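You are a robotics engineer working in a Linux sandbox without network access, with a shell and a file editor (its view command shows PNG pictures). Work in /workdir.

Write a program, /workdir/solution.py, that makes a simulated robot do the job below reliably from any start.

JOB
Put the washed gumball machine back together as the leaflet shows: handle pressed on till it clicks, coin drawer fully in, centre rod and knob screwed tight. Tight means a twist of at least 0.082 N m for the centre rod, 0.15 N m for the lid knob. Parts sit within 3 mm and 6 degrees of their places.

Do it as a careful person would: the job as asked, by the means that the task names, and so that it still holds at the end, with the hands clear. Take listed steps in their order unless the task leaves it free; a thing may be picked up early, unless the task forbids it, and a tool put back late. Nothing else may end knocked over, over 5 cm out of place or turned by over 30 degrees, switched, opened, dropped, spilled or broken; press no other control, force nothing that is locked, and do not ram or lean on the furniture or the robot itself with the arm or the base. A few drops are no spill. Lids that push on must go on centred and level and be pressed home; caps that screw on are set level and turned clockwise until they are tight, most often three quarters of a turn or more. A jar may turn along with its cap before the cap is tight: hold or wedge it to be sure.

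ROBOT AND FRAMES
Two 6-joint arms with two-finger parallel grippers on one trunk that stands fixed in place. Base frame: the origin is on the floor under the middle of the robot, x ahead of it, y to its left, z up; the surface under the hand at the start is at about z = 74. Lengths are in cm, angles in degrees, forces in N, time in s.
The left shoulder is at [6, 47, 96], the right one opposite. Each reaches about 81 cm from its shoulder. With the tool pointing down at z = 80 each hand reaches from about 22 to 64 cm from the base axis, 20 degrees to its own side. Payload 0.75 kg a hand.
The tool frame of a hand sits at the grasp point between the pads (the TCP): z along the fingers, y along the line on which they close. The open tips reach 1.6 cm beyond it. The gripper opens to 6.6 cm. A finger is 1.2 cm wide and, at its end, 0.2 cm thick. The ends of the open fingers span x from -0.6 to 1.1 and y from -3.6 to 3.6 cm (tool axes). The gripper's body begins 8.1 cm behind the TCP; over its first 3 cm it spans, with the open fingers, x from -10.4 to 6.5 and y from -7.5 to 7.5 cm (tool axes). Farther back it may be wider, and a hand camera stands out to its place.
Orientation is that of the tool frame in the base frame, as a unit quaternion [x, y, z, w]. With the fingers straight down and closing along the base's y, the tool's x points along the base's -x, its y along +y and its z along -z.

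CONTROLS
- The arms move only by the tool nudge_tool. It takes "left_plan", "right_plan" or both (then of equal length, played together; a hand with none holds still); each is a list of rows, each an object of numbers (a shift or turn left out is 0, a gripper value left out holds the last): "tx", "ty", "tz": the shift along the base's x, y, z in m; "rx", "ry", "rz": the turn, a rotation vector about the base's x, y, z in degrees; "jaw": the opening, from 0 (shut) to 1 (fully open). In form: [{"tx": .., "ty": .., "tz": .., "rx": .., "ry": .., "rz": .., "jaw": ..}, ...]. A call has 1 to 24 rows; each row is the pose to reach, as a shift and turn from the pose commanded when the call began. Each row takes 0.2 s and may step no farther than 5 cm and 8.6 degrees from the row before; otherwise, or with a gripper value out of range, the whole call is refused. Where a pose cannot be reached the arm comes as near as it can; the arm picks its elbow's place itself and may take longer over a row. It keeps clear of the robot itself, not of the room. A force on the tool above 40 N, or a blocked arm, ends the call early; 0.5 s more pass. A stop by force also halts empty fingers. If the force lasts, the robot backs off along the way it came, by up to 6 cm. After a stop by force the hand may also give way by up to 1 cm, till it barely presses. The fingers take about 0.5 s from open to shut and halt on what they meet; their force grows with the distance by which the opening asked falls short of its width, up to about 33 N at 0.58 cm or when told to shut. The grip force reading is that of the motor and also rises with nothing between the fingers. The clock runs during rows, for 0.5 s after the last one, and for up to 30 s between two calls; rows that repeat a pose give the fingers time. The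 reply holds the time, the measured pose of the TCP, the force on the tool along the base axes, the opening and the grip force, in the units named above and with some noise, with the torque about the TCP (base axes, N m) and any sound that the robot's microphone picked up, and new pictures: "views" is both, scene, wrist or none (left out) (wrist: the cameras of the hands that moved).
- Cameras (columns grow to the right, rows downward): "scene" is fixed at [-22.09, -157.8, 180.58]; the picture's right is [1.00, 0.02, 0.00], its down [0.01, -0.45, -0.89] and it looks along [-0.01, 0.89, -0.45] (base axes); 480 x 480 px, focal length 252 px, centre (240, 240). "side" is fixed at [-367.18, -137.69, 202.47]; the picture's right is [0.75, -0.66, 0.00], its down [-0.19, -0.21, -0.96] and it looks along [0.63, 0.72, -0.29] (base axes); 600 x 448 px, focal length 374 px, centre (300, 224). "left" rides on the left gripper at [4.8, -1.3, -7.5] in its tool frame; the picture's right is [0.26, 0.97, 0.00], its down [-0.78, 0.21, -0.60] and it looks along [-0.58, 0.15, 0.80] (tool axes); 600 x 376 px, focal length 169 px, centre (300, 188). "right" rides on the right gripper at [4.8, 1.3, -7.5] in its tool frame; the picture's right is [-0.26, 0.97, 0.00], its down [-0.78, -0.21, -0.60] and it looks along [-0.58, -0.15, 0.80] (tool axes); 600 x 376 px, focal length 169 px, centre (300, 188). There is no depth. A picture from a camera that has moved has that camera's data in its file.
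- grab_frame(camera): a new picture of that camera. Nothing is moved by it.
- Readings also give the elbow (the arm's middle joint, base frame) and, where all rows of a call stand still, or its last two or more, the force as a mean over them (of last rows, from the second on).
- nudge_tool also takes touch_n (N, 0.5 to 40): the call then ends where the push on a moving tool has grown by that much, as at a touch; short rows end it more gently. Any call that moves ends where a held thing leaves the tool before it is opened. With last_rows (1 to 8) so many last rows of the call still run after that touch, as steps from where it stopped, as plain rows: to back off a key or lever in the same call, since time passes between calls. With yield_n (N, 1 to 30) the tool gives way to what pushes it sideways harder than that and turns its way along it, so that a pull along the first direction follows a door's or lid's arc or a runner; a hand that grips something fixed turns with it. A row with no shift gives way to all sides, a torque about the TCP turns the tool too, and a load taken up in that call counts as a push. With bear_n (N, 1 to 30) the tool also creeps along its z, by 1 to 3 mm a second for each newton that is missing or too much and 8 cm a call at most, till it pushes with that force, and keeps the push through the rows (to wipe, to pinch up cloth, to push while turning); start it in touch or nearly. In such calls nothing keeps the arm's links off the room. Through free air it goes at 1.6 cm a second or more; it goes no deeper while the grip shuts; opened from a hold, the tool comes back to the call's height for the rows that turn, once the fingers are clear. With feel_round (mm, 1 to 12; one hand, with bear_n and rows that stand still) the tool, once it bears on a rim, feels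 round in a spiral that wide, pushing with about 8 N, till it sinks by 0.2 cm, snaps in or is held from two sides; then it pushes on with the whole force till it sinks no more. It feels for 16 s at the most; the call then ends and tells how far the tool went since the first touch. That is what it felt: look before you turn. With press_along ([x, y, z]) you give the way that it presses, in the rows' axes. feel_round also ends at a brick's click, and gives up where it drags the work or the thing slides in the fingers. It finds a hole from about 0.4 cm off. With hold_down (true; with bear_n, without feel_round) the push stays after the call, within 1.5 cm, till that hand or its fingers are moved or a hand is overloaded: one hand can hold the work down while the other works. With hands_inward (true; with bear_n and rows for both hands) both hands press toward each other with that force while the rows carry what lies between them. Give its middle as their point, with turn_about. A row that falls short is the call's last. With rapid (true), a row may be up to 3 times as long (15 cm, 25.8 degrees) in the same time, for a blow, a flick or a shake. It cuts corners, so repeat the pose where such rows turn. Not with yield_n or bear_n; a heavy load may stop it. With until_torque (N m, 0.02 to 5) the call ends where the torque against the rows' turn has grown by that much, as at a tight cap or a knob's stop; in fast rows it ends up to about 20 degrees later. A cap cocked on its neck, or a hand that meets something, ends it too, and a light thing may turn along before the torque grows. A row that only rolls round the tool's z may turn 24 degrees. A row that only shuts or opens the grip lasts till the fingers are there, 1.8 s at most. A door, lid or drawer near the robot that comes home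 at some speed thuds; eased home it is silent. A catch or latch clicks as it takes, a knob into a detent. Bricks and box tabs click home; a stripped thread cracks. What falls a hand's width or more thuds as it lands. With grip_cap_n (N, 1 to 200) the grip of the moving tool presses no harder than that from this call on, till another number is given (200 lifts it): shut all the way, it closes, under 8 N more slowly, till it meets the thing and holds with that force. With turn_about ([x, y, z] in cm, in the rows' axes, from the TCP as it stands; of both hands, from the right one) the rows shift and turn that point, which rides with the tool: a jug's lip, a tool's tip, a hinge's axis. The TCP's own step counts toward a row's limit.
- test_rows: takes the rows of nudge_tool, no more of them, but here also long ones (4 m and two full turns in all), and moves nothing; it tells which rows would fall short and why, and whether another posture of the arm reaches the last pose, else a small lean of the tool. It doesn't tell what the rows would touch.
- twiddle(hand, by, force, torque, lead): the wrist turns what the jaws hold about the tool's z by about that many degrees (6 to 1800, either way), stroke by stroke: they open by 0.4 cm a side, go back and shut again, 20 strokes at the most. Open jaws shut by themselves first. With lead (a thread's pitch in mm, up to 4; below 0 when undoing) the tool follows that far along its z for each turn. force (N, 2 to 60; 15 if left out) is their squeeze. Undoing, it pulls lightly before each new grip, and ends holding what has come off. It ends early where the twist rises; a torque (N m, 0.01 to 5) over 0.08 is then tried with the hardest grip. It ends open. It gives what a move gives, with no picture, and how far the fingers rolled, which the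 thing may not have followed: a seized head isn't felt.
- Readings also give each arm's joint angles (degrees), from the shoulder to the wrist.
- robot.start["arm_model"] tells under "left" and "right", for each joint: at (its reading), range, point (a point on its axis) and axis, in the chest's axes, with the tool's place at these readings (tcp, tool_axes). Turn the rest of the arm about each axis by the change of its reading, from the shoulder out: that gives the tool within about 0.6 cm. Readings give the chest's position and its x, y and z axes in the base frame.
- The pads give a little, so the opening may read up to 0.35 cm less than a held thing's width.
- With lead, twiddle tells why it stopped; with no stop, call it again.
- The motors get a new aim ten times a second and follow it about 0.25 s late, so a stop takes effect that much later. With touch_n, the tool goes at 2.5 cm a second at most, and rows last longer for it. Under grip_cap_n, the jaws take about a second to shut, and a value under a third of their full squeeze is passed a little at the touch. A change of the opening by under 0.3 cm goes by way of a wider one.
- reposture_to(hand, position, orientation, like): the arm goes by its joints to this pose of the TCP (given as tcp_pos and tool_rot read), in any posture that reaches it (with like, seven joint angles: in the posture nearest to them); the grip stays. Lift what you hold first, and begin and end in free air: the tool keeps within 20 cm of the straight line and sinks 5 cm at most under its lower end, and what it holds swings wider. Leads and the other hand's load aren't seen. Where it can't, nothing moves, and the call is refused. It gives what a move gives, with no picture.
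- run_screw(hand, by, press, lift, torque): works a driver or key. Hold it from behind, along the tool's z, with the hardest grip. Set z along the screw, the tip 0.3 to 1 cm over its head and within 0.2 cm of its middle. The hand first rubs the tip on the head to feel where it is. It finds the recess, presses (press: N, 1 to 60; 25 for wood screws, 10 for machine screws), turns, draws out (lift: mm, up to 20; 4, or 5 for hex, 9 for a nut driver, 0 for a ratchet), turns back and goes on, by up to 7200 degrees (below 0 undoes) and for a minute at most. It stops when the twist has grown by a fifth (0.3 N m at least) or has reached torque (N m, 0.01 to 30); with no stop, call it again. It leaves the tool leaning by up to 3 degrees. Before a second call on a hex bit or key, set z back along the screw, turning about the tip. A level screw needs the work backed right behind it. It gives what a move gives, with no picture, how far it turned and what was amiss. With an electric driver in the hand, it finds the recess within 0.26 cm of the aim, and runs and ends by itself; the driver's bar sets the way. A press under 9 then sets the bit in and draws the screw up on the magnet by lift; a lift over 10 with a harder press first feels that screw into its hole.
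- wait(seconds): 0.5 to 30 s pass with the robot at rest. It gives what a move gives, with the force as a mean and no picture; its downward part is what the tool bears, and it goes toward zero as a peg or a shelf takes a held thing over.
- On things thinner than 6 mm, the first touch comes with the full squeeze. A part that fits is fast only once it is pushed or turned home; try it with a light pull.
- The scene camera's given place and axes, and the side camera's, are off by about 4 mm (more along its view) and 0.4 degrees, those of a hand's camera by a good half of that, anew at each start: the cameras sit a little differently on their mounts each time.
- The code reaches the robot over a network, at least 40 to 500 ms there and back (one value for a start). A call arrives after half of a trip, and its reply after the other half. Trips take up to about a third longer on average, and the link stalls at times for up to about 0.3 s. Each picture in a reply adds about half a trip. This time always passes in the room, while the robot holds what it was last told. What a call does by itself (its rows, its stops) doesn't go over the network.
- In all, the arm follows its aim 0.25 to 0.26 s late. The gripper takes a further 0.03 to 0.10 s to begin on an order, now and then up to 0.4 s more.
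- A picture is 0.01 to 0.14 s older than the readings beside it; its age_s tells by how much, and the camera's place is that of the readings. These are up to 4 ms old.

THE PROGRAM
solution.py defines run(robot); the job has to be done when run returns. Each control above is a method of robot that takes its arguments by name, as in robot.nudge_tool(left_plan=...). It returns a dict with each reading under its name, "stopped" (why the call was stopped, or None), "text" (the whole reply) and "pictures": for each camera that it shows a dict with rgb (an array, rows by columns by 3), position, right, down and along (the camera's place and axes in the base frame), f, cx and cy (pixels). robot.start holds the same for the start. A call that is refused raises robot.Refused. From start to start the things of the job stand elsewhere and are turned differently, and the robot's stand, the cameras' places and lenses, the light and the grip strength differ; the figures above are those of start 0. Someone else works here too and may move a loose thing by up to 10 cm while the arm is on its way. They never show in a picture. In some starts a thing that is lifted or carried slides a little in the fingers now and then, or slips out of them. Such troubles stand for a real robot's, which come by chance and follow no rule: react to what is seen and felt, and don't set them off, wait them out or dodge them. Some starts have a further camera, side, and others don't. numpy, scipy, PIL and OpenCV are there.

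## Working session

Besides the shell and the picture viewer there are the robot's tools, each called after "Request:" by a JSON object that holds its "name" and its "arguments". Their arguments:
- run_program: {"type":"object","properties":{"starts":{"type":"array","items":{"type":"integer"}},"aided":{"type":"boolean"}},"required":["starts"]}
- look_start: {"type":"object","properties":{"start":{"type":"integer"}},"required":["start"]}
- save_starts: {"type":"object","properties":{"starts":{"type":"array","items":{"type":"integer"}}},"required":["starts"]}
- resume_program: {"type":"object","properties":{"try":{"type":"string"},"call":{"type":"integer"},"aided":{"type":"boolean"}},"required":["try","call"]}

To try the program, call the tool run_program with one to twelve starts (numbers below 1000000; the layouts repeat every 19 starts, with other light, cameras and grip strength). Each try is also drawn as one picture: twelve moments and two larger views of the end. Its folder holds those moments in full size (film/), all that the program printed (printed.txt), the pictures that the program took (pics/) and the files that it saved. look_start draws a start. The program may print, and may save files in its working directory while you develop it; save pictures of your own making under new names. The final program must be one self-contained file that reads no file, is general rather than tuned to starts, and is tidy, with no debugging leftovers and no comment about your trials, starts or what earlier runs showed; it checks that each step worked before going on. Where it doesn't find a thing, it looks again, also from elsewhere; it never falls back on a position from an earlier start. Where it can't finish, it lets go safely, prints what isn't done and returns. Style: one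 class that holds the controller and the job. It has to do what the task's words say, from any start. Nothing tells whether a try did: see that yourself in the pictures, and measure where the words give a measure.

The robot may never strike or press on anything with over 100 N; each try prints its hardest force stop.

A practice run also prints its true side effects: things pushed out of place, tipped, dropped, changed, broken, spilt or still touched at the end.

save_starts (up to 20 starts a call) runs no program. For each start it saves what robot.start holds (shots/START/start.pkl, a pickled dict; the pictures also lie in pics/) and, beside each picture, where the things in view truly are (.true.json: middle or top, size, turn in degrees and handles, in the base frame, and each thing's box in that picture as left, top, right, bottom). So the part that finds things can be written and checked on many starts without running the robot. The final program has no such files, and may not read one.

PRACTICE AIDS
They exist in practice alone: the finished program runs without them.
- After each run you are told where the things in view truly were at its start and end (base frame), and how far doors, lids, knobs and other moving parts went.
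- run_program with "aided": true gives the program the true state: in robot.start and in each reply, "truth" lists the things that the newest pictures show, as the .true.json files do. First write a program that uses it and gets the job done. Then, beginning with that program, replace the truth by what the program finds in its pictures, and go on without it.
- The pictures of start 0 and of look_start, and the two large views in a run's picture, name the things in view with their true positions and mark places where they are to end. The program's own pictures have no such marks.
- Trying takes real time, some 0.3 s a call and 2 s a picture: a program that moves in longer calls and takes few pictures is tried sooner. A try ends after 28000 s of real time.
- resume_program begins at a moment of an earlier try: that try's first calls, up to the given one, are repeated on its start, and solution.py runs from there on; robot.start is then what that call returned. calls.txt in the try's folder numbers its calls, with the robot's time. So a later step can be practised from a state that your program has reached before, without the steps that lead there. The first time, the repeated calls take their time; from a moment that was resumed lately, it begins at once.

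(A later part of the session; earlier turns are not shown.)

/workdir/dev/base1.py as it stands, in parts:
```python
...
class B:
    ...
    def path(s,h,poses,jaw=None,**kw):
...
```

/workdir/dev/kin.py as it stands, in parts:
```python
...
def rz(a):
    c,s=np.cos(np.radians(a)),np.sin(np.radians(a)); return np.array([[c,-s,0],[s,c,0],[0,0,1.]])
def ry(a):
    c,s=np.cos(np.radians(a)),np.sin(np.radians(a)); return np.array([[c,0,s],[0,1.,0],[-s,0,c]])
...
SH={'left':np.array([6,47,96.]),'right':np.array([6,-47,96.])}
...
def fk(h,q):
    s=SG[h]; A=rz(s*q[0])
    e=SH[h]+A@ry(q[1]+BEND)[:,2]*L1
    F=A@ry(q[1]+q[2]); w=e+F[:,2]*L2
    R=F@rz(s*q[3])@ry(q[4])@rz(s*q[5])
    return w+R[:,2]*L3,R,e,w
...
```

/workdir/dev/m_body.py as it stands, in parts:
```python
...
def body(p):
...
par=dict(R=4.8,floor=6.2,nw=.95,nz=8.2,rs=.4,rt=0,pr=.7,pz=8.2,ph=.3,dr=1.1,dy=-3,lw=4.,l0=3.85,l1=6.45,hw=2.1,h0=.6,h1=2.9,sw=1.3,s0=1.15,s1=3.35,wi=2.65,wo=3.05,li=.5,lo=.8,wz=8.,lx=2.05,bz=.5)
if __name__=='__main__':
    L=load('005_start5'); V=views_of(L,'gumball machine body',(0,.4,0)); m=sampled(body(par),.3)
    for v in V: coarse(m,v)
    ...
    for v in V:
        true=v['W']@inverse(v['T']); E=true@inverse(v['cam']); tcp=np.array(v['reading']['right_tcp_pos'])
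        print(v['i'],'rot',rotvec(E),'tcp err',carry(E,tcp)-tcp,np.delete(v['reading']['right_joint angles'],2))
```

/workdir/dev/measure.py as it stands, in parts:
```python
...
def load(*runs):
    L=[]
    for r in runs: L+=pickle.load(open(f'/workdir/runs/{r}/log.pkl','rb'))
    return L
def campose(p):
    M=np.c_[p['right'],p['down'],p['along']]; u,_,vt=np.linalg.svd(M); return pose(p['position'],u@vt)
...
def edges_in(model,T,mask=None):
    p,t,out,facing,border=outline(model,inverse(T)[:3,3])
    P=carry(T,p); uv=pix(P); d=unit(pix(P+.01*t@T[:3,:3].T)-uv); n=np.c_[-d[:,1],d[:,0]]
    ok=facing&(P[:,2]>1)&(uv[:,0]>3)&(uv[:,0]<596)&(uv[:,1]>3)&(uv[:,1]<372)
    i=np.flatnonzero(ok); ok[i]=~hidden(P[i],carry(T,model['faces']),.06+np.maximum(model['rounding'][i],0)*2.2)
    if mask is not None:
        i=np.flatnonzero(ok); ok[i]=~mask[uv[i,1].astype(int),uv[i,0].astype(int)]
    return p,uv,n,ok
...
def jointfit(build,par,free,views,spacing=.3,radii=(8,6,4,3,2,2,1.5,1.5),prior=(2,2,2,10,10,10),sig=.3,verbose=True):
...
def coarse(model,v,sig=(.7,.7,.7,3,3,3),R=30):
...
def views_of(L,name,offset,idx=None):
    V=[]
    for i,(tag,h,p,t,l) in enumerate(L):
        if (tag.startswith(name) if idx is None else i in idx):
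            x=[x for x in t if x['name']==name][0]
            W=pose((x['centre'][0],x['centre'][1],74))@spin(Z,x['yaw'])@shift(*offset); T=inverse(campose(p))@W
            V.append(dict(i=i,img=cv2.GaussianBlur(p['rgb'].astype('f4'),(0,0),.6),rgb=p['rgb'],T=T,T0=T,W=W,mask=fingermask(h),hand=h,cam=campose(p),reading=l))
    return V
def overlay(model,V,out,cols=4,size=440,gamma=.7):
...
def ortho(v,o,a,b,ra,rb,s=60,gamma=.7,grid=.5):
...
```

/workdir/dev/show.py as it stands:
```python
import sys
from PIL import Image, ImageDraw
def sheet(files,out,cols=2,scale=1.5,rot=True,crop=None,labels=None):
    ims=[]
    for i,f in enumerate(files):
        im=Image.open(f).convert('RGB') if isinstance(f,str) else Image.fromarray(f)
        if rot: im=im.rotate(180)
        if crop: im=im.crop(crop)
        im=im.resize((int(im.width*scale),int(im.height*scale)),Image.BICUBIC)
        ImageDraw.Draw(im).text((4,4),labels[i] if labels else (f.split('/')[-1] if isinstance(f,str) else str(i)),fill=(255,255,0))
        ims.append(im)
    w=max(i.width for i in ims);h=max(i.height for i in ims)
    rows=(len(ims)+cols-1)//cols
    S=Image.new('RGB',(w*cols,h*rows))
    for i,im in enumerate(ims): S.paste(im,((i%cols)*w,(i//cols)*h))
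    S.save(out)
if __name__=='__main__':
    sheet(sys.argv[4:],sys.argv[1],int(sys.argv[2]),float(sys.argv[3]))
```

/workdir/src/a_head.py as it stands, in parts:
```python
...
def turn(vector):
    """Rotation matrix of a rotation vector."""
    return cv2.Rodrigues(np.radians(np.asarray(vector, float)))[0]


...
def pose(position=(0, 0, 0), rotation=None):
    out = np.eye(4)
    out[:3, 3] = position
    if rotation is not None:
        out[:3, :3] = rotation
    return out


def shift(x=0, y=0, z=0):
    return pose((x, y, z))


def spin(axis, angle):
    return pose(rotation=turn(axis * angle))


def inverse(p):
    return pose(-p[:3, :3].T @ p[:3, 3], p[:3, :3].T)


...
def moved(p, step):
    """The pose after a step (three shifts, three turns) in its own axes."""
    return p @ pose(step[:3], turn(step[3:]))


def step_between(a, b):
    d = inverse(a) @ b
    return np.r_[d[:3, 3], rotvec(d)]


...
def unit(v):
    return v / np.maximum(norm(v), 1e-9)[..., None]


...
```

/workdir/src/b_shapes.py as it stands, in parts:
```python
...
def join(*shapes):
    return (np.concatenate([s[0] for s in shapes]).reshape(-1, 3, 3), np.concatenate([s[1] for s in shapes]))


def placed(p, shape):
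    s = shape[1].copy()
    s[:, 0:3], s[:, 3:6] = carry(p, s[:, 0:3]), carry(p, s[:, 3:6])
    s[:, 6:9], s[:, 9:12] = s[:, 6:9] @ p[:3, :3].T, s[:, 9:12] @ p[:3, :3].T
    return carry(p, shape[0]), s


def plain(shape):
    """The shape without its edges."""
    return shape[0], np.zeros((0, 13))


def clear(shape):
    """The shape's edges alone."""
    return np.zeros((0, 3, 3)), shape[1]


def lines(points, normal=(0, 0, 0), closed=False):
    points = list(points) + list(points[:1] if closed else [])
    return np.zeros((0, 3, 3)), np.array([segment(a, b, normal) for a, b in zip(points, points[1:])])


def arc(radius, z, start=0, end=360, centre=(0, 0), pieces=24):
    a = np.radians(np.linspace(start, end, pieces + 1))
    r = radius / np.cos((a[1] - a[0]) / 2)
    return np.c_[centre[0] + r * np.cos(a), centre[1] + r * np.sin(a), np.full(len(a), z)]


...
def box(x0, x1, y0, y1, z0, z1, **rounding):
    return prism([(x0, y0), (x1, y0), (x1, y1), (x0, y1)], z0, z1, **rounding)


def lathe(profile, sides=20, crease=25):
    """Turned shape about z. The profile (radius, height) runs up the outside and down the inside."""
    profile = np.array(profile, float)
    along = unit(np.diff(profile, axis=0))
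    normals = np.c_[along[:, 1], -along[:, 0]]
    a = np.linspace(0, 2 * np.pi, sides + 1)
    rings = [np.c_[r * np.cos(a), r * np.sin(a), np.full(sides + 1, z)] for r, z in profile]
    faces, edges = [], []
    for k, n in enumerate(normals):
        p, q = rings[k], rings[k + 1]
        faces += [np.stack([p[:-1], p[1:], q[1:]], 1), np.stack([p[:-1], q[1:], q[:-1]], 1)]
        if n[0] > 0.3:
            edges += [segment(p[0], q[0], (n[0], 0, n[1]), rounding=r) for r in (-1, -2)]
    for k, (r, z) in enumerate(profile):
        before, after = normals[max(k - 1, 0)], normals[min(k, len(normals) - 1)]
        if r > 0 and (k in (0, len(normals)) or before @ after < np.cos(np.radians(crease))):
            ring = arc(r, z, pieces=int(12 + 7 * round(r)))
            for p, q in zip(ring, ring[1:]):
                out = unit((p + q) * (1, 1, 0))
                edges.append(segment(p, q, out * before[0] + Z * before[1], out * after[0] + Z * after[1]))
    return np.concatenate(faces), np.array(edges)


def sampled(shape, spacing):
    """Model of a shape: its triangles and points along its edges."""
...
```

View /tmp/a.png

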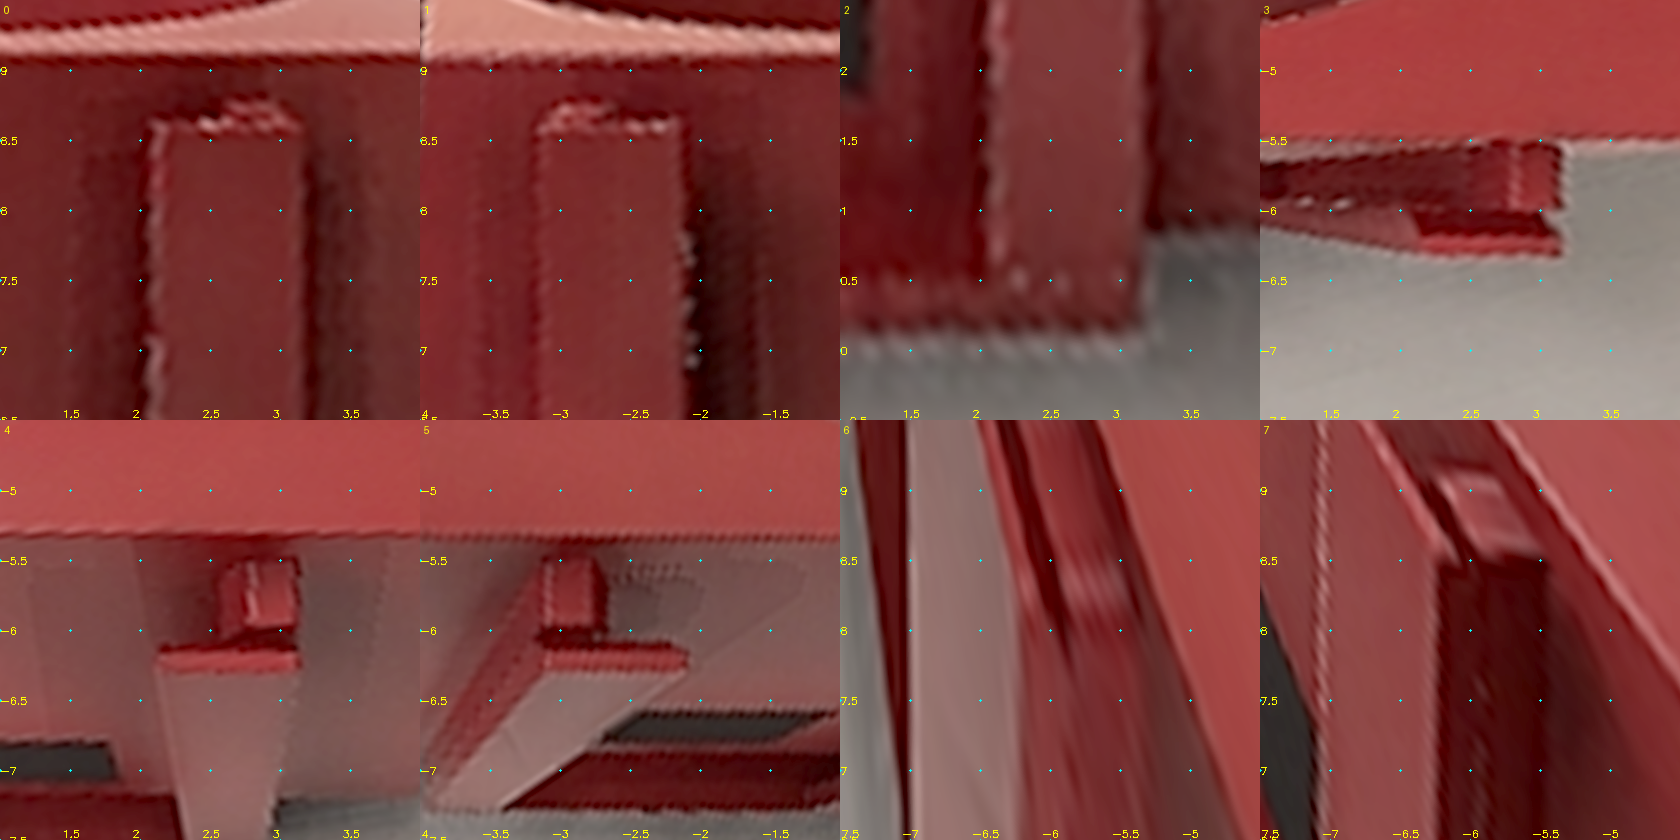

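```bash
cd /workdir/dev; export OMP_NUM_THREADS=1; cat > /tmp/cal.py <<'EOF'
import sys; sys.path.insert(0,'/workdir/dev')
from measure import *
import kin
from scipy.optimize import least_squares
par,V=pickle.load(open('/tmp/body.pkl','rb'))
def FK(q,h='right'):
    p,R,e,w=kin.fk(h,q); return pose(p,R),e,w
def grav(q,h='right'):
    T,e,w=FK(q); s=kin.SH[h]; ax=kin.rz(q[0])@Y; c=T[:3,3]-T[:3,2]*11
    f=unit(w-e); a6=kin.rz(q[0])@kin.ry(q[1]+q[2])@kin.rz(q[3])@Y
    tq=lambda o,a,ms:sum(m*np.cross(p-o,-Z)@a for m,p in ms)/100*9.8
    M=[(.8,(s+e)/2),(.7,(e+w)/2),(1.,c)]
    return np.array([0,tq(s,ax,M),tq(e,ax,M[1:]),tq(w,f,M[2:]),tq(w,a6,M[2:]),0])
Q=[np.delete(v['reading']['right_joint angles'],2) for v in V]
def res(x,mode):
    r=[]
    for v,q in zip(V,Q):
        g=grav(q); dq=x[:6].copy()
        if mode>=1: dq+=x[15:21]*g
        if mode>=2: dq+=x[21:27]*np.tanh(g/.1)
        T0=FK(q)[0]; mount=inverse(T0)@v['cam']
        cam=pose(x[27:30]*(mode>=3),turn(x[30:33]*(mode>=3)))@FK(q+dq)[0]@moved(mount,x[6:12])
        W=v['W']@shift(x[12],x[13])@spin(Z,x[14])
        r.append(step_between(inverse(v['T'])@inverse(np.eye(4)),inverse(W)@cam))
    return np.array(r)
for mode in (0,1,2):
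    sig=np.r_[[3]*6,[.25]*3,[.3]*3,.05,.05,.3,[1]*6,[1]*6,[.5]*3,[1]*3]
    s=least_squares(lambda x:np.r_[(res(x,mode)/[.05,.05,.05,.2,.2,.2]).ravel(),x/sig],np.zeros(33))
    print(mode,'off',s.x[:6],'mount',s.x[6:12],'W',s.x[12:15],'comp',s.x[15:21],'play',s.x[21:27]); r=res(s.x,mode); print('  rms',np.sqrt((r**2).mean(0)))
print(r)
EOF
python3 /tmp/cal.py
```

```text
0 off [ 1.44  0.54 -0.59 -3.9   0.72  0.22] mount [ 0.05  0.2  -0.38  0.08 -0.05 -0.02] W [ 0.03 -0.24  0.47] comp [0. 0. 0. 0. 0. 0.] play [0. 0. 0. 0. 0. 0.]
  rms [0.08 0.07 0.06 0.3  0.2  0.18]
1 off [ 1.43  0.38  0.51 -3.87  0.83  0.21] mount [ 0.05  0.21 -0.39  0.1  -0.06 -0.05] W [ 0.03 -0.17  0.47] comp [ 0.    0.04 -0.4  -0.43  0.07  0.  ] play [0. 0. 0. 0. 0. 0.]
  rms [0.07 0.04 0.05 0.26 0.21 0.21]
2 off [ 1.43  0.33  0.48 -3.88  0.84  0.22] mount [ 0.05  0.21 -0.39  0.1  -0.06 -0.05] W [ 0.03 -0.17  0.47] comp [ 0.    0.04 -0.4  -0.85  0.68 -0.  ] play [ 0.    0.04  0.05  0.2  -0.16  0.  ]
  rms [0.07 0.05 0.05 0.24 0.2  0.21]
[[-0.01 -0.03 -0.03 -0.15  0.03 -0.02]
 [ 0.02  0.01  0.05 -0.27  0.08  0.16]
 [ 0.01 -0.03 -0.1   0.01 -0.02 -0.18]
 [ 0.04 -0.02  0.03  0.28  0.11  0.19]
 [-0.07  0.09  0.01 -0.07  0.19  0.08]
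 [-0.16 -0.05 -0.04 -0.27  0.42  0.48]
 [ 0.12  0.    0.1   0.6  -0.32 -0.05]
 [-0.06 -0.08 -0.03 -0.26  0.28 -0.09]
 [-0.03  0.08  0.07 -0.21 -0.19 -0.16]
 [-0.01 -0.04 -0.03 -0.01 -0.02  0.03]
 [ 0.06 -0.03 -0.02 -0.05 -0.17 -0.02]
 [ 0.07  0.   -0.06 -0.04 -0.13  0.17]
 [ 0.01  0.02  0.06  0.19 -0.29 -0.4 ]
 [ 0.02  0.05 -0.    0.19  0.06 -0.16]]
```

```bash
cd /workdir/dev; export OMP_NUM_THREADS=1; cat > m_parts.py <<'EOF'
from measure import *
def ring4(x0,x1,y0,y1,z): return lines([(x0,y0,z),(x1,y0,z),(x1,y1,z),(x0,y1,z)],closed=True)
def drawer(p):
    w,t=p['w'],p['t']
    return join(box(p['x0'],p['x1'],-w,w,p['z0'],p['h'],side=p['rs']),ring4(p['x0']+t,p['x1']-t,-w+t,w-t,p['h']),box(p['x1'],p['x2'],-2.4,2.4,0,p['ph']),
      box(p['x2'],p['x3'],-p['tw'],p['tw'],p['t0'],p['t1'],side=.1,top=.1,foot=.1))
def handle(p):
    return join(box(-1.9,1.9,-p['w'],p['w'],p['z0'],p['h'],side=p['r'],top=p['r'],foot=p['r']),box(-p['sx'],p['sx'],-p['sy'],p['sy'],0,p['z1']))
def chute(p):
    y0,y1=p['y0'],p['y1']
    S=[clear(box(-2.5,2.5,y0,y1,0,p['h']))]+[plain(box(*a)) for a in ((-2.5,-p['w'],y0,y1,0,p['h']),(p['w'],2.5,y0,y1,0,p['h']),(-2.5,2.5,y0,y1,0,p['w0']),(-2.5,2.5,y0,y1,p['w1'],p['h']))]
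    S+=[lines([(-p['w'],y,p['w0']),(p['w'],y,p['w0']),(p['w'],y,p['w1']),(-p['w'],y,p['w1'])],closed=True) for y in (y0,y1)]
    S+=[box(*sorted((s*p['ti'],s*p['to'])),p['f0'],y0,p['b'],p['sh']) for s in (1,-1)]+[box(-p['ti'],p['ti'],p['f0'],p['f1'],p['b'],p['fh']),plain(box(-p['ti'],p['ti'],p['f0'],y0,p['b'],.3))]
    return join(*S)
def plate(p):
    return join(box(-2.5,2.5,-p['l'],p['l'],0,p['t']),box(-p['bw'],p['bw'],p['b0'],p['b1'],p['t'],p['bh'],side=.06,top=.06),ring4(-p['lw'],p['lw'],p['l0'],p['l1'],p['bh']+.01),
       placed(shift(0,p['sy']),join(lathe([(p['br'],p['t']),(p['br'],p['bz']),(0,p['bz'])]),box(-p['s'],p['s'],-p['s'],p['s'],p['bz'],p['sz'],top=.08))))
def knob(p): return lathe([(p['r0'],0),(p['r'],p['z1']),(p['r2'],p['z2']),(0,p['h'])])
def wheel(p):
    return join(lathe([(4.6,0),(4.6,p['t']),(p['hr'],p['t']),(p['hr'],p['h']),(p['ir'],p['h']),(p['ir'],0)]),*[lines(arc(p['pr'],p['t'],centre=turn(Z*(p['a']+k*120))[:2,0]*p['pd'],pieces=14)) for k in range(3)])
def lid(p): return lathe([(4.55,0),(4.55,p['t']),(p['hr'],p['t2']),(p['hr'],p['h']),(p['ir'],p['h']),(p['ir'],1.)])
def baffle(p):
    S=[lathe([(4.6,0),(4.6,p['t']),(p['hr'],p['t']),(p['hr'],p['h']),(p['ir'],p['h']),(p['ir'],0)])]
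    S+=[placed(spin(Z,k),join(box(4.55,p['tl'],-p['tw'],p['tw'],0,p['t']),ring4(-p['ww'],p['ww'],p['w0'],p['w1'],p['t']))) for k in (0,180)]
    return join(*S)
def ring(p): return lathe([(p['r0'],0),(p['r0'],p['z0']),(5.5,p['z0']),(5.5,p['h']),(p['r1'],p['h']),(p['r1'],p['z1']),(p['r2'],p['z1']),(p['r2'],0)],32)
PARTS={'coin drawer':(drawer,dict(w=2.,t=.2,x0=-4.05,x1=1.8,x2=2.05,x3=4.05,z0=0,h=2.1,rs=.3,ph=2.7,tw=.45,t0=.2,t1=2.1)),
 'turning handle':(handle,dict(w=.55,z0=1.3,h=2.4,r=.2,sx=.7,sy=.7,z1=1.1)),
 'gumball chute':(chute,dict(y0=1.1,y1=1.5,h=3.4,w=1.2,w0=.7,w1=2.8,ti=1.2,to=1.5,f0=-1.5,f1=-1.2,b=0,sh=2.2,fh=1.6)),
 'coin plate':(plate,dict(l=2.4,t=.35,bw=1.5,b0=.9,b1=2.3,bh=1.6,lw=1.4,l0=1.,l1=2.2,sy=-1.,br=.9,bz=.6,s=.3,sz=1.6)),
 'lid knob':(knob,dict(r0=1.3,r=1.3,z1=1.4,r2=.8,z2=1.7,h=1.8)),
 'dispensing wheel':(wheel,dict(t=1.,hr=1.3,h=2.,ir=.8,pr=1.1,pd=3.,a=-90)),
 'globe lid':(lid,dict(t=.9,t2=1.3,hr=1.3,h=2.3,ir=.4)),
 'baffle plate':(baffle,dict(t=.3,hr=1.1,h=1.5,ir=.4,tl=5.4,tw=.8,ww=1.3,w0=1.5,w1=4.)),
 'globe ring':(ring,dict(r0=4.7,z0=.6,h=1.6,r1=5.1,z1=.9,r2=4.2))}
if __name__=='__main__':
    L=load('005_start5','005_start10','005_start9'); outs=[]
    for name in sys.argv[1:]:
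        f,par=PARTS[name]; V=views_of(L,name,(0,0,0)); m=sampled(f(par),.2)
        for v in V:
            tcp=np.array(v['reading'][v['hand']+'_tcp_pos']); v['T0']=v['T']
            coarse(m,v,sig=(.8,.8,.5,2.5,2.5,2.5),R=40)
        V=[v for v in V if edges_in(m,v['T'],v['mask'])[3].sum()>25]
        print(name); par=jointfit(f,par,list(par),V,.15,radii=(6,6,5,4,3,2,2,1.5,1.5),prior=(2,2,2,4,4,4))
        pickle.dump((par,V),open('/tmp/%s.pkl'%name,'wb'))
        overlay(sampled(f(par),.15),V,'/tmp/o.png',9,210,.6); outs.append(cv2.imread('/tmp/o.png'))
    cv2.imwrite('/tmp/a.png',np.vstack(outs))
EOF
python3 m_parts.py 'coin drawer' 'turning handle' 'gumball chute' 'coin plate' 'lid knob' 'dispensing wheel' 'globe lid' 'baffle plate' 'globe ring' 2>&1 | grep -v Warn
```

```text
coin drawer
w=1.970(0.004) t=0.112(0.002) x0=-3.984(0.147) x1=1.729(0.146) x2=1.983(0.146) x3=4.108(0.146) z0=0.040(0.012) h=2.192(0.009) rs=0.219(0.013) ph=2.711(0.010) tw=0.548(0.004) t0=0.777(0.030) t1=2.169(0.011)
192/0.73/0.48 245/0.58/0.35 324/0.71/0.53 314/0.77/0.47 253/0.78/0.37 304/0.65/0.52 441/0.38/0.61 397/0.82/0.27 448/0.79/0.34
turning handle
w=0.536(0.008) z0=1.120(0.022) h=2.379(0.015) r=0.246(0.033) sx=0.703(0.004) sy=0.670(0.007) z1=1.055(0.013)
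42/0.85/0.41 89/0.95/0.33 100/0.98/0.09 75/0.93/0.38 100/0.98/0.09 108/0.95/0.08 58/0.40/0.29 109/0.96/0.11 109/0.98/0.08
gumball chute
y0=1.121(0.147) y1=1.499(0.147) h=3.392(0.012) w=1.283(0.004) w0=0.728(0.009) w1=2.880(0.012) ti=1.270(0.003) to=1.551(0.004) f0=-1.502(0.147) f1=-1.202(0.147) b=0.173(0.017) sh=2.163(0.011) fh=1.382(0.013)
342/0.75/0.49 234/0.89/0.33 283/0.94/0.12 202/0.78/0.23 131/0.96/0.11 349/0.68/0.43 340/0.83/0.10 200/0.76/0.18
coin plate
l=2.381(0.004) t=0.365(0.005) bw=1.483(0.003) b0=0.988(0.004) b1=2.324(0.005) bh=1.659(0.007) lw=1.420(0.003) l0=1.073(0.005) l1=2.296(0.005) sy=-0.917(0.004) br=0.904(0.002) bz=0.674(0.007) s=0.303(0.002) sz=1.590(0.008)
155/0.91/0.26 314/0.76/0.23 272/0.78/0.19 58/0.94/0.12 244/0.93/0.17 280/0.74/0.40 427/0.81/0.37 417/0.82/0.34 417/0.81/0.40
lid knob
Traceback (most recent call last):
  File "/workdir/dev/m_parts.py", line 44, in <module>
    print(name); par=jointfit(f,par,list(par),V,.15,radii=(6,6,5,4,3,2,2,1.5,1.5),prior=(2,2,2,4,4,4))
                     ~~~~~~~~^^^^^^^^^^^^^^^^^^^^^^^^^^^^^^^^^^^^^^^^^^^^^^^^^^^^^^^^^^^^^^^^^^^^^^^^^
  File "/workdir/dev/measure.py", line 42, in jointfit
    m=sampled(build(par),count); mk=[sampled(build({**par,k:par[k]+1e-3}),count) for k in free]
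  File "<string>", line 95, in sampled
ValueError: operands could not be broadcast together with shape (40,) (42,)
```

View /tmp/a.png

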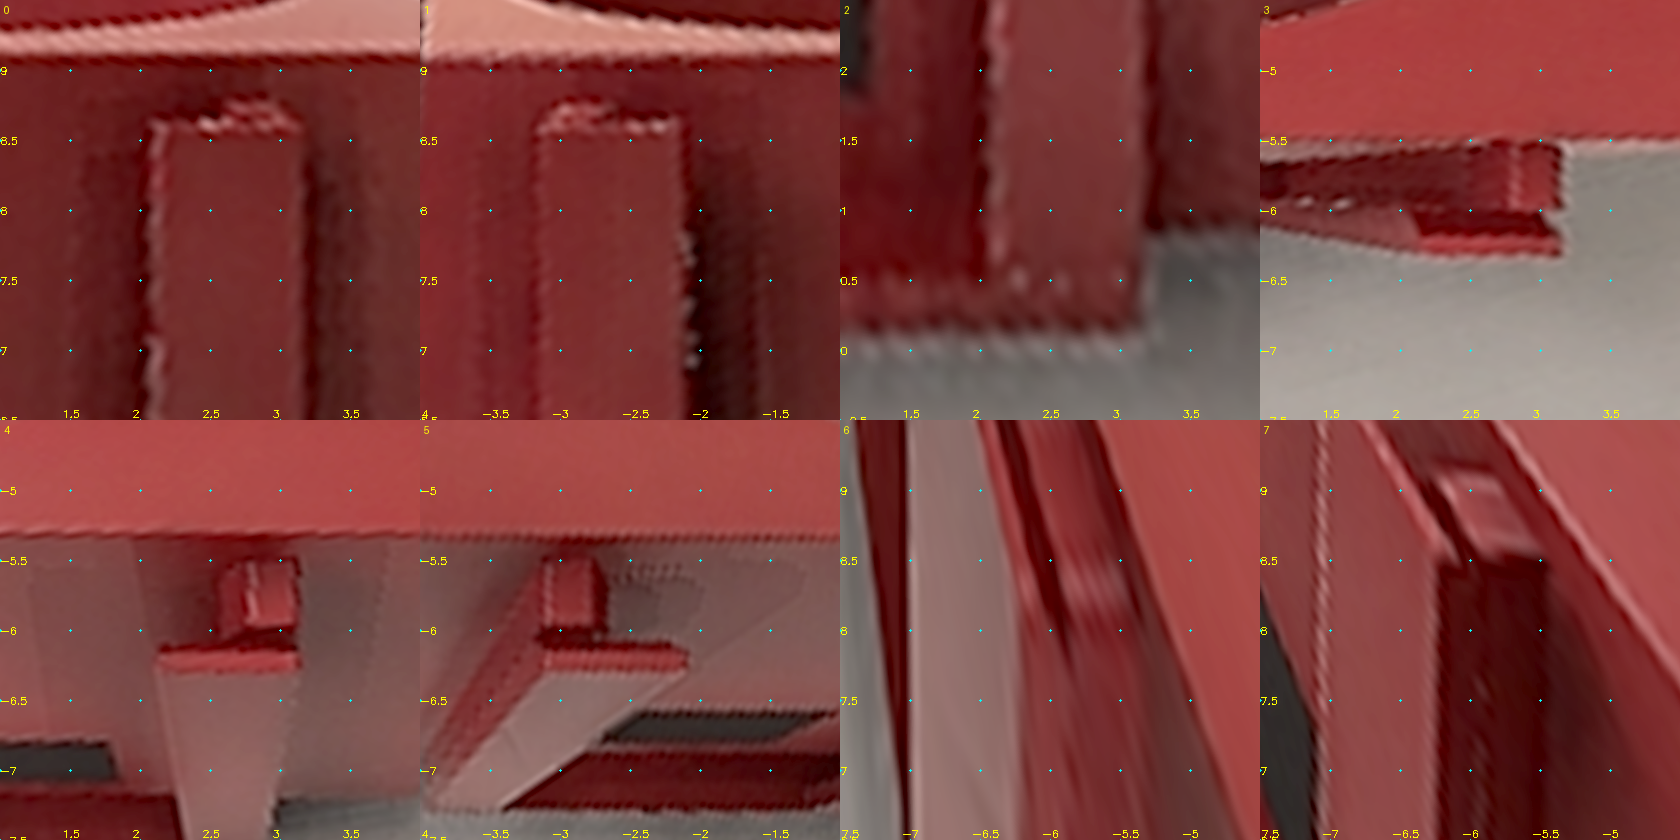

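```bash
cd /workdir/dev; export OMP_NUM_THREADS=1; sed -i 's/ring = arc(r, z, pieces=int(12 + 7 \* round(r)))/ring = arc(r, z, pieces=12 if r < 0.95 else 20 if r < 2.5 else 40)/' ../src/b_shapes.py
sed -i "s/^def knob(p): .*/def knob(p): return lathe([(1.28,0),(1.28,p['z1']),(p['r2'],p['z2']),(0,p['h'])],crease=0.01)/; s/dict(r0=1.3,r=1.3,z1=1.4/dict(z1=1.4/; s/t0=.2,t1=2.1/t0=.3,t1=2.15/; s/tw=.45/tw=.55/" m_parts.py
python3 m_parts.py 'coin drawer' 'turning handle' 'gumball chute' 'coin plate' 'lid knob' 'dispensing wheel' 'globe lid' 'baffle plate' 'globe ring' 2>&1 | grep -v Warn | sed 's/([0-9.]*)//g' | grep -v '^[0-9]'
```

```text
coin drawer
w=1.985 t=0.123 x0=-3.948 x1=1.746 x2=2.005 x3=4.107 z0=0.090 h=2.188 rs=0.274 ph=2.713 tw=0.588 t0=0.752 t1=2.163
turning handle
w=0.536 z0=1.120 h=2.379 r=0.246 sx=0.703 sy=0.670 z1=1.055
gumball chute
y0=1.121 y1=1.499 h=3.392 w=1.283 w0=0.728 w1=2.880 ti=1.270 to=1.551 f0=-1.502 f1=-1.202 b=0.173 sh=2.163 fh=1.382
coin plate
l=2.377 t=0.411 bw=1.501 b0=0.995 b1=2.330 bh=1.701 lw=1.424 l0=1.078 l1=2.310 sy=-0.911 br=0.898 bz=0.724 s=0.302 sz=1.636
lid knob
z1=1.379 r2=0.898 z2=1.881 h=1.800
dispensing wheel
t=0.997 hr=1.390 h=1.963 ir=0.831 pr=1.088 pd=2.929 a=-90.152
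globe lid
t=0.886 t2=1.234 hr=1.322 h=2.310 ir=0.387
baffle plate
t=0.288 hr=1.127 h=1.501 ir=0.497 tl=5.393 tw=0.846 ww=1.391 w0=1.619 w1=3.887
globe ring
r0=4.709 z0=0.657 h=1.352 r1=4.989 z1=0.661 r2=4.196
```

View /tmp/a.png

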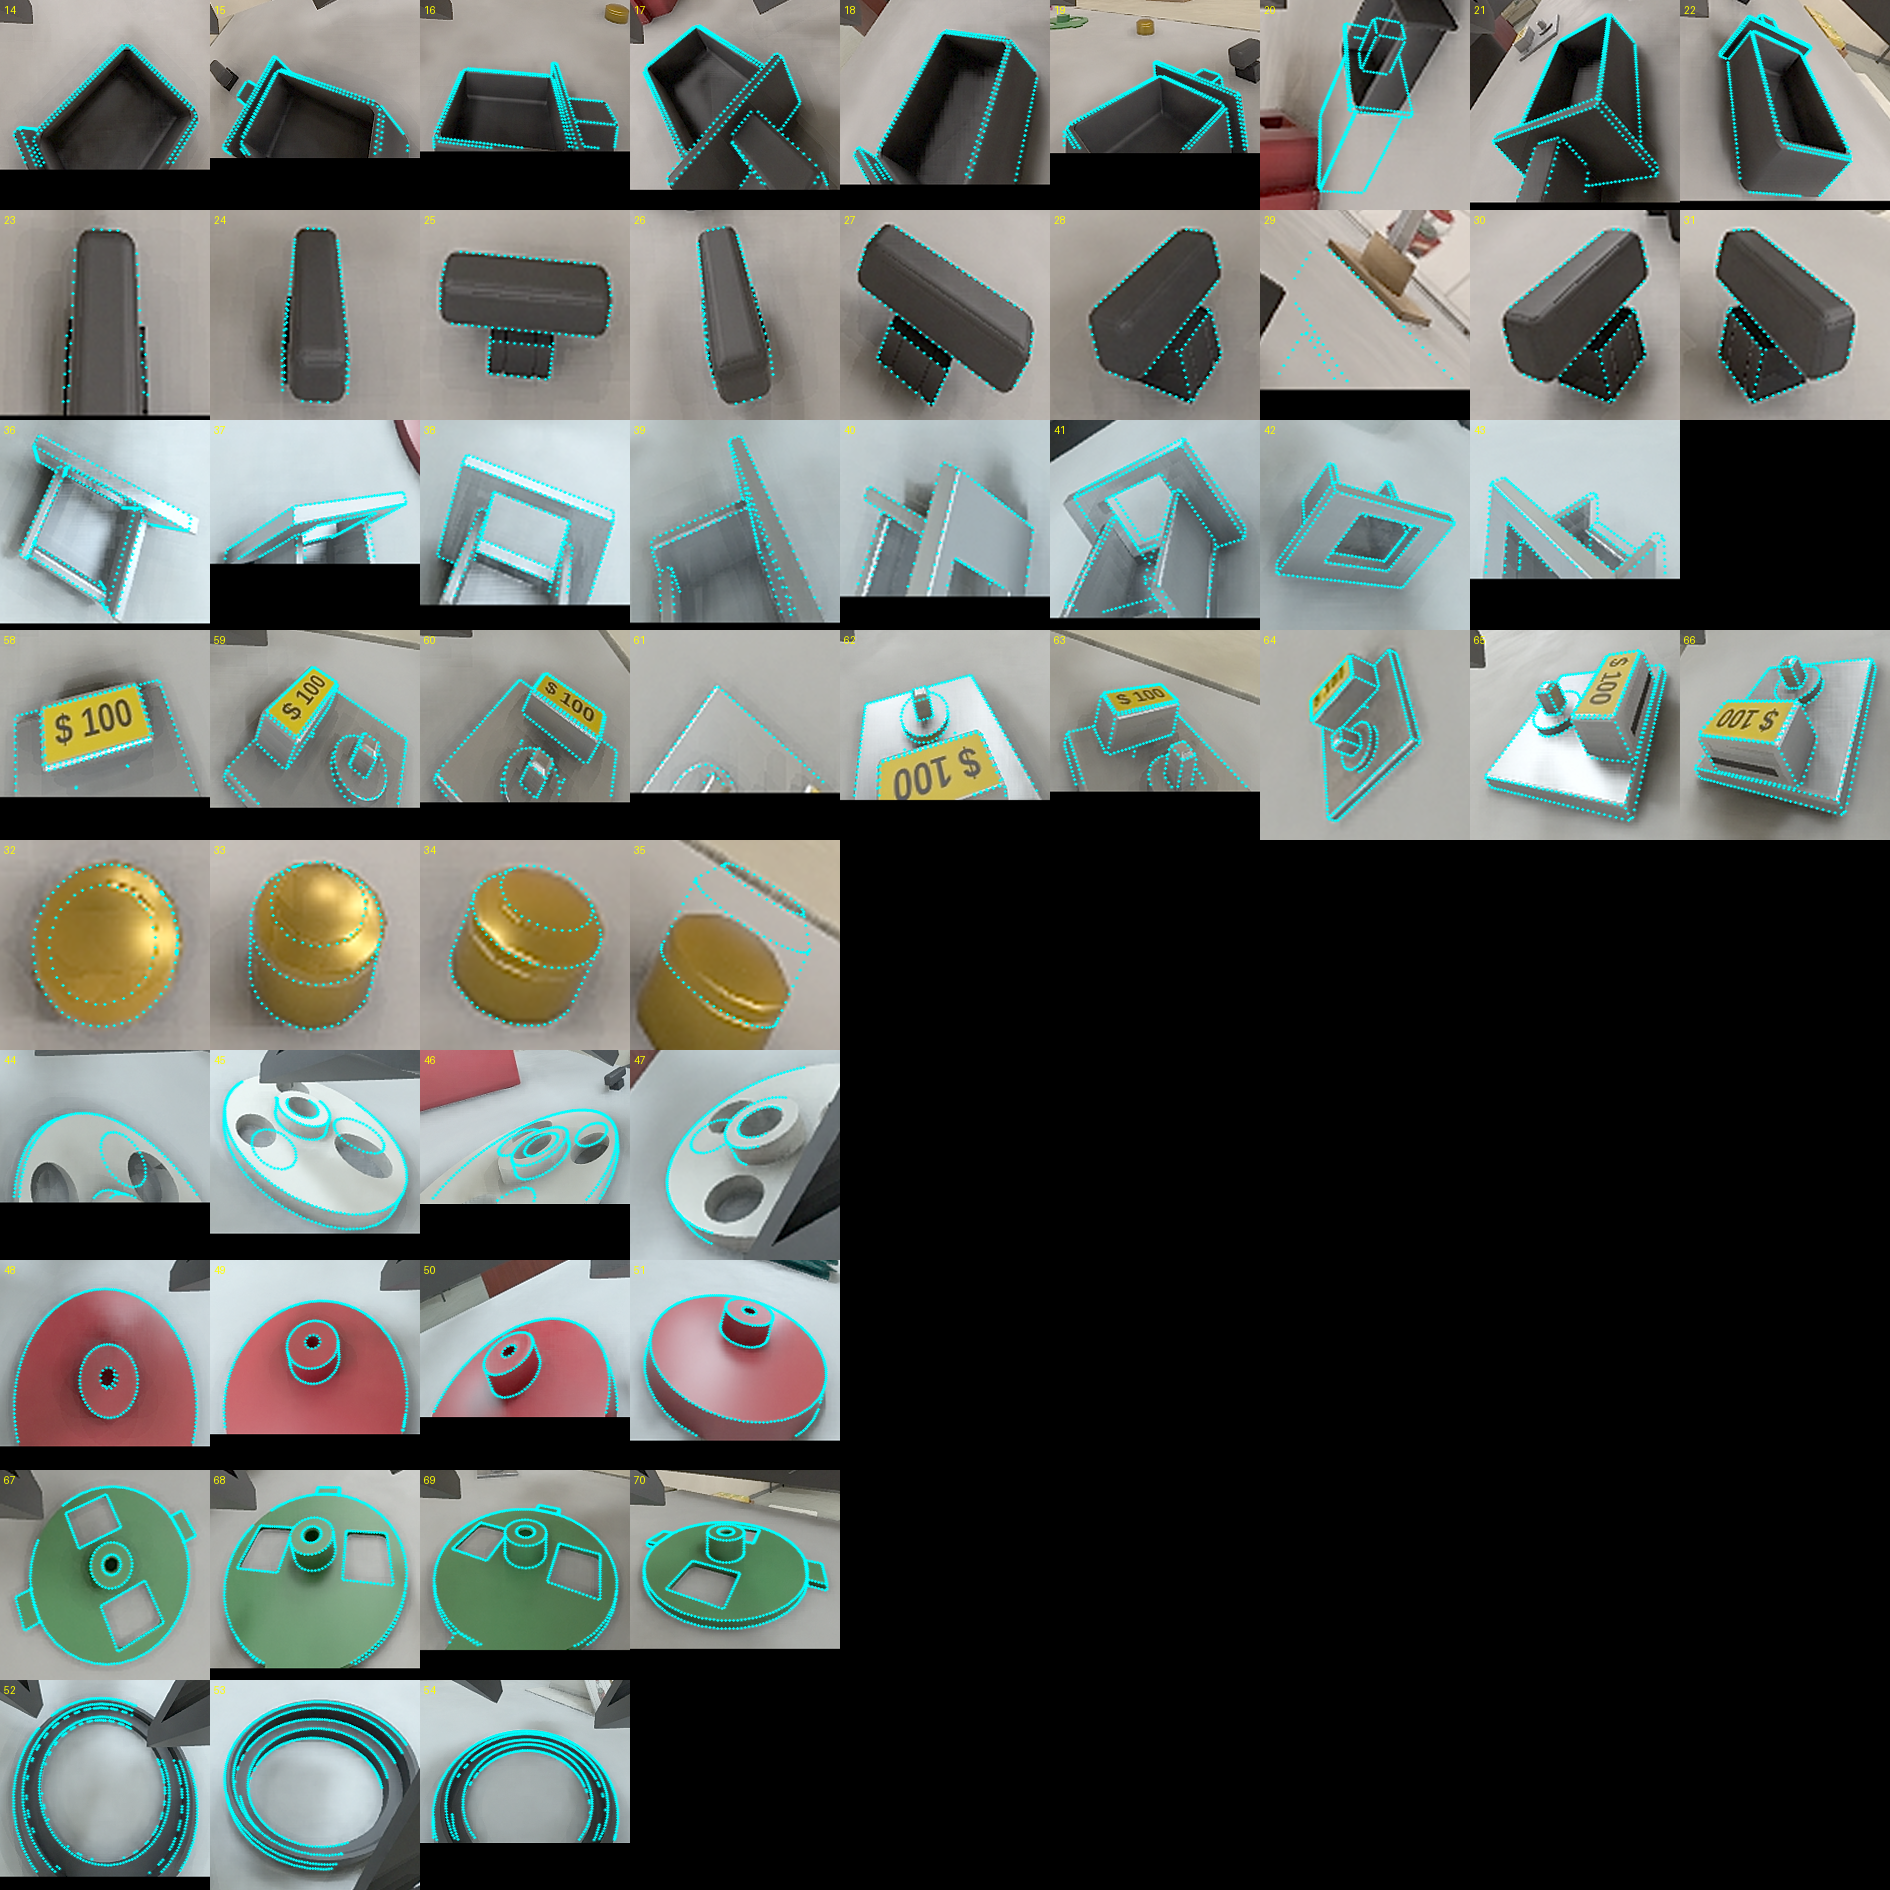

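```bash
cd /workdir/dev; export OMP_NUM_THREADS=1; cat > /tmp/f.py <<'EOF'
import sys; sys.path.insert(0,'/workdir/dev')
from measure import *
L=load('006_start17')
ims=[]
for i in (15,12):
    tag,h,p,t,l=L[i]; tool=pose(l[h+'_tcp_pos'],Rotation.from_quat(l[h+'_tool_rot']).as_matrix()); M=inverse(tool)@campose(p); print(h,np.round(M,4).tolist())
    v=dict(T=inverse(M),rgb=p['rgb']); g=l[h+'_finger_gap']
    ims.append(ortho(v,(0,-g/2,0),X,-Z,(-3,4),(-2.5,8),60,.45,1))
    if i==15: ims.append(ortho(v,(0,g/2,0),X,-Z,(-3,4),(-2.5,8),60,.45,1))
tag,h,p,t,l=L[2]; tool=pose(l['right_tcp_pos'],Rotation.from_quat(l['right_tool_rot']).as_matrix())
v=dict(T=inverse(campose(p))@tool,rgb=p['rgb']); ims.append(ortho(v,(0,0,0),Y,-Z,(-9,9),(-4,17),30,.45,2))
sheet(ims,'/tmp/a.png',4,1,False)
for i in (16,22): 
    tag,h,p,t,l=L[i]; tool=pose(l[h+'_tcp_pos'],Rotation.from_quat(l[h+'_tool_rot']).as_matrix()); M=inverse(tool)@campose(p); print(h,np.round(M,4).tolist())
EOF
python3 /tmp/f.py
```

```text
right [[-0.2576, -0.7752, -0.5768, 4.7555], [0.9663, -0.2067, -0.1537, 1.0984], [-0.0001, -0.597, 0.8023, -7.5127], [0.0, 0.0, 0.0, 1.0]]
right [[-0.2561, -0.7748, -0.578, 4.7455], [0.9667, -0.2055, -0.1528, 1.1129], [-0.0004, -0.5979, 0.8016, -7.5115], [0.0, 0.0, 0.0, 1.0]]
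left [[0.2552, -0.7751, -0.578, 4.7575], [0.9669, 0.2055, 0.1514, -1.3151], [0.0015, -0.5975, 0.8018, -7.5776], [0.0, 0.0, 0.0, 1.0]]
left [[0.2561, -0.7749, -0.5779, 4.7554], [0.9667, 0.2048, 0.1537, -1.3208], [-0.0007, -0.598, 0.8015, -7.5309], [0.0, 0.0, 0.0, 1.0]]
```

View /tmp/a.png

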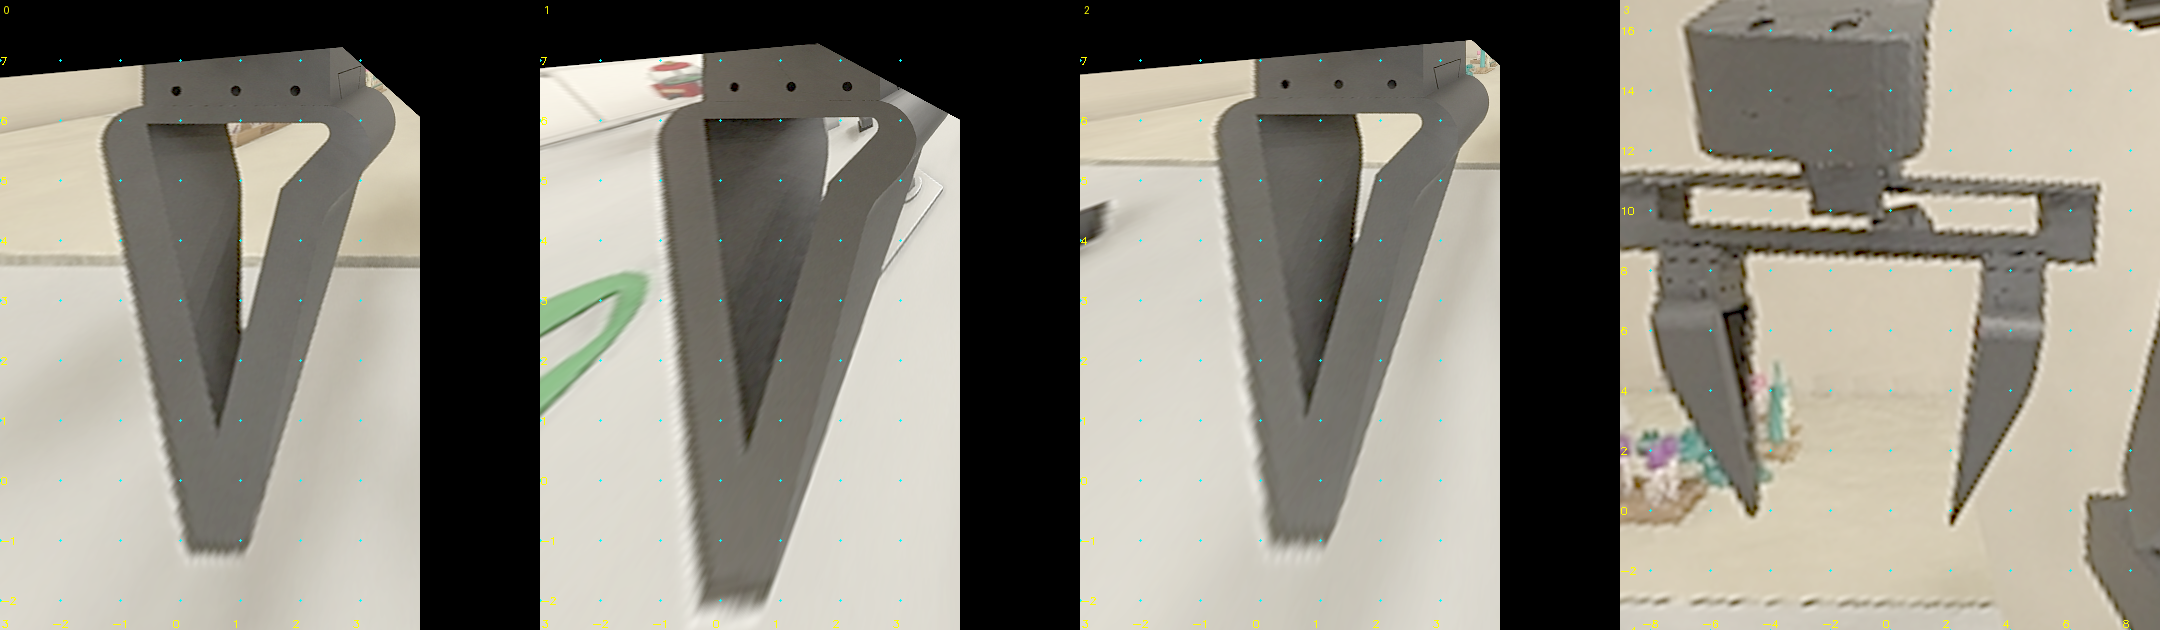

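```bash
cd /workdir/dev; export OMP_NUM_THREADS=1; cat > m_finger.py <<'EOF'
from measure import *
def finger(p,g):
    S=[]
    for s in (1,-1):
        P=lambda x,z,t=0:(x,s*(g/2+p['y0']+p['k']*(p['zt']-z)+t),z)
        zt=p['zt']
        A,B,C,E=P(p['xa'],zt),P(p['xb'],zt),P(p['xc'],-4),P(p['xe'],-4)
        B2,C2=P(p['xb'],zt,p['t0']),P(p['xb']+(p['xc']-p['xb'])*(zt+2)/(zt+4)+p['dx'],-2,p['t1'])
        S+=[lines([E,A,B],-s*Y),lines([B2,C2],X),lines([P(p['x1'],-4),P(p['x0'],p['z0'])],-s*Y),lines([P(p['x2'],-4),P(p['x0']+(p['x2']-p['x0'])*.55,p['z0']+(-4-p['z0'])*.55)],-s*Y)]
    return join(*S)
par=dict(y0=0,k=.08,zt=1.6,xa=-.35,xb=.7,xc=1.95,xe=-1.45,t0=.2,t1=1.3,dx=0,x0=.2,z0=-.7,x1=-.7,x2=1.2)
V=[]
def add(p,l,h,key):
    tool=pose(l[h+'_tcp_pos'],Rotation.from_quat(l[h+'_tool_rot']).as_matrix()); M=inverse(tool)@campose(p)
    V.append(dict(i=key,img=cv2.GaussianBlur(p['rgb'].astype('f4'),(0,0),.6),rgb=p['rgb'],T=inverse(M),T0=inverse(M),mask=None,hand=h,g=l[h+'_finger_gap'],M=M))
for s in range(19):
    d=pickle.load(open(f'/workdir/shots/{s}/start.pkl','rb'))
    for h in ('left','right'): add(d['pictures'][h],d,h,'%d%s'%(s,h[0]))
print(np.array([v['M'][:3,3] for v in V]).reshape(19,6))
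m=sampled(finger(par,6.6),.15)
for v in V: coarse(m,v,sig=(.25,.25,.25,.3,.3,.3),R=30)
par=jointfit(lambda p:finger(p,6.6),par,list(par),V,.15,radii=(14,12,10,8,6,5,4,3,2,2,1.5,1.5),prior=(.23,.23,.23,.23,.23,.23))
D=np.array([step_between(v['T0'],v['T']) for v in V]); print(D.mean(0),D.std(0))
overlay(sampled(finger(par,6.6),.15),V[:4],'/tmp/a.png',4,450,.5)
pickle.dump(par,open('/tmp/finger.pkl','wb'))
EOF
python3 m_finger.py 2>&1 | grep -v Warn
```

```text
[[ 4.77 -1.24 -7.55  4.83  1.39 -7.52]
 [ 4.74 -1.33 -7.52  4.7   1.17 -7.5 ]
 [ 4.75 -1.31 -7.55  4.78  1.12 -7.51]
 [ 4.7  -1.26 -7.57  4.63  1.24 -7.49]
 [ 4.81 -1.28 -7.53  4.88  1.25 -7.49]
 [ 4.74 -1.31 -7.52  4.73  1.12 -7.48]
 [ 4.8  -1.25 -7.52  4.82  1.39 -7.51]
 [ 4.75 -1.21 -7.56  4.73  1.32 -7.49]
 [ 4.79 -1.24 -7.51  4.79  1.4  -7.48]
 [ 4.73 -1.26 -7.54  4.61  1.35 -7.52]
 [ 4.72 -1.29 -7.55  4.6   1.26 -7.51]
 [ 4.71 -1.32 -7.54  4.67  1.13 -7.52]
 [ 4.76 -1.28 -7.55  4.8   1.11 -7.5 ]
 [ 4.8  -1.32 -7.56  4.89  1.16 -7.5 ]
 [ 4.75 -1.33 -7.59  4.81  1.12 -7.51]
 [ 4.76 -1.21 -7.58  4.9   1.41 -7.5 ]
 [ 4.81 -1.2  -7.58  4.83  1.43 -7.5 ]
 [ 4.74 -1.3  -7.55  4.76  1.09 -7.58]
 [ 4.82 -1.29 -7.52  4.92  1.23 -7.5 ]]
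y0=-0.092(0.048) k=0.097(0.002) zt=1.274(0.133) xa=0.053(0.074) xb=0.944(0.063) xc=1.984(0.255) xe=-1.835(0.117) t0=0.387(0.037) t1=1.347(0.056) dx=0.054(0.160) x0=0.414(0.069) z0=-0.428(0.109) x1=-0.866(0.103) x2=1.115(0.053)
208/0.89/0.08 208/0.89/0.05 208/0.92/0.07 208/0.92/0.06 208/0.94/0.07 208/0.93/0.05 208/0.93/0.07 208/0.93/0.05 208/0.90/0.08 208/0.92/0.05 208/0.91/0.05 208/0.91/0.09 208/0.94/0.07 208/0.93/0.06 208/0.88/0.08 208/0.90/0.07 208/0.93/0.07 208/0.94/0.06 208/0.87/0.09 208/0.93/0.09 208/0.94/0.07 208/0.93/0.05 208/0.90/0.08 208/0.91/0.07 208/0.90/0.06 208/0.91/0.07 208/0.94/0.09 208/0.91/0.07 208/0.96/0.07 208/0.93/0.07 208/0.92/0.08 208/0.83/0.09 208/0.91/0.08 208/0.93/0.05 208/0.94/0.09 208/0.95/0.06 208/0.91/0.09 208/0.90/0.06
[ 0.   -0.01  0.    0.02 -0.01  0.04] [0.2  0.15 0.22 0.15 0.16 0.15]
```

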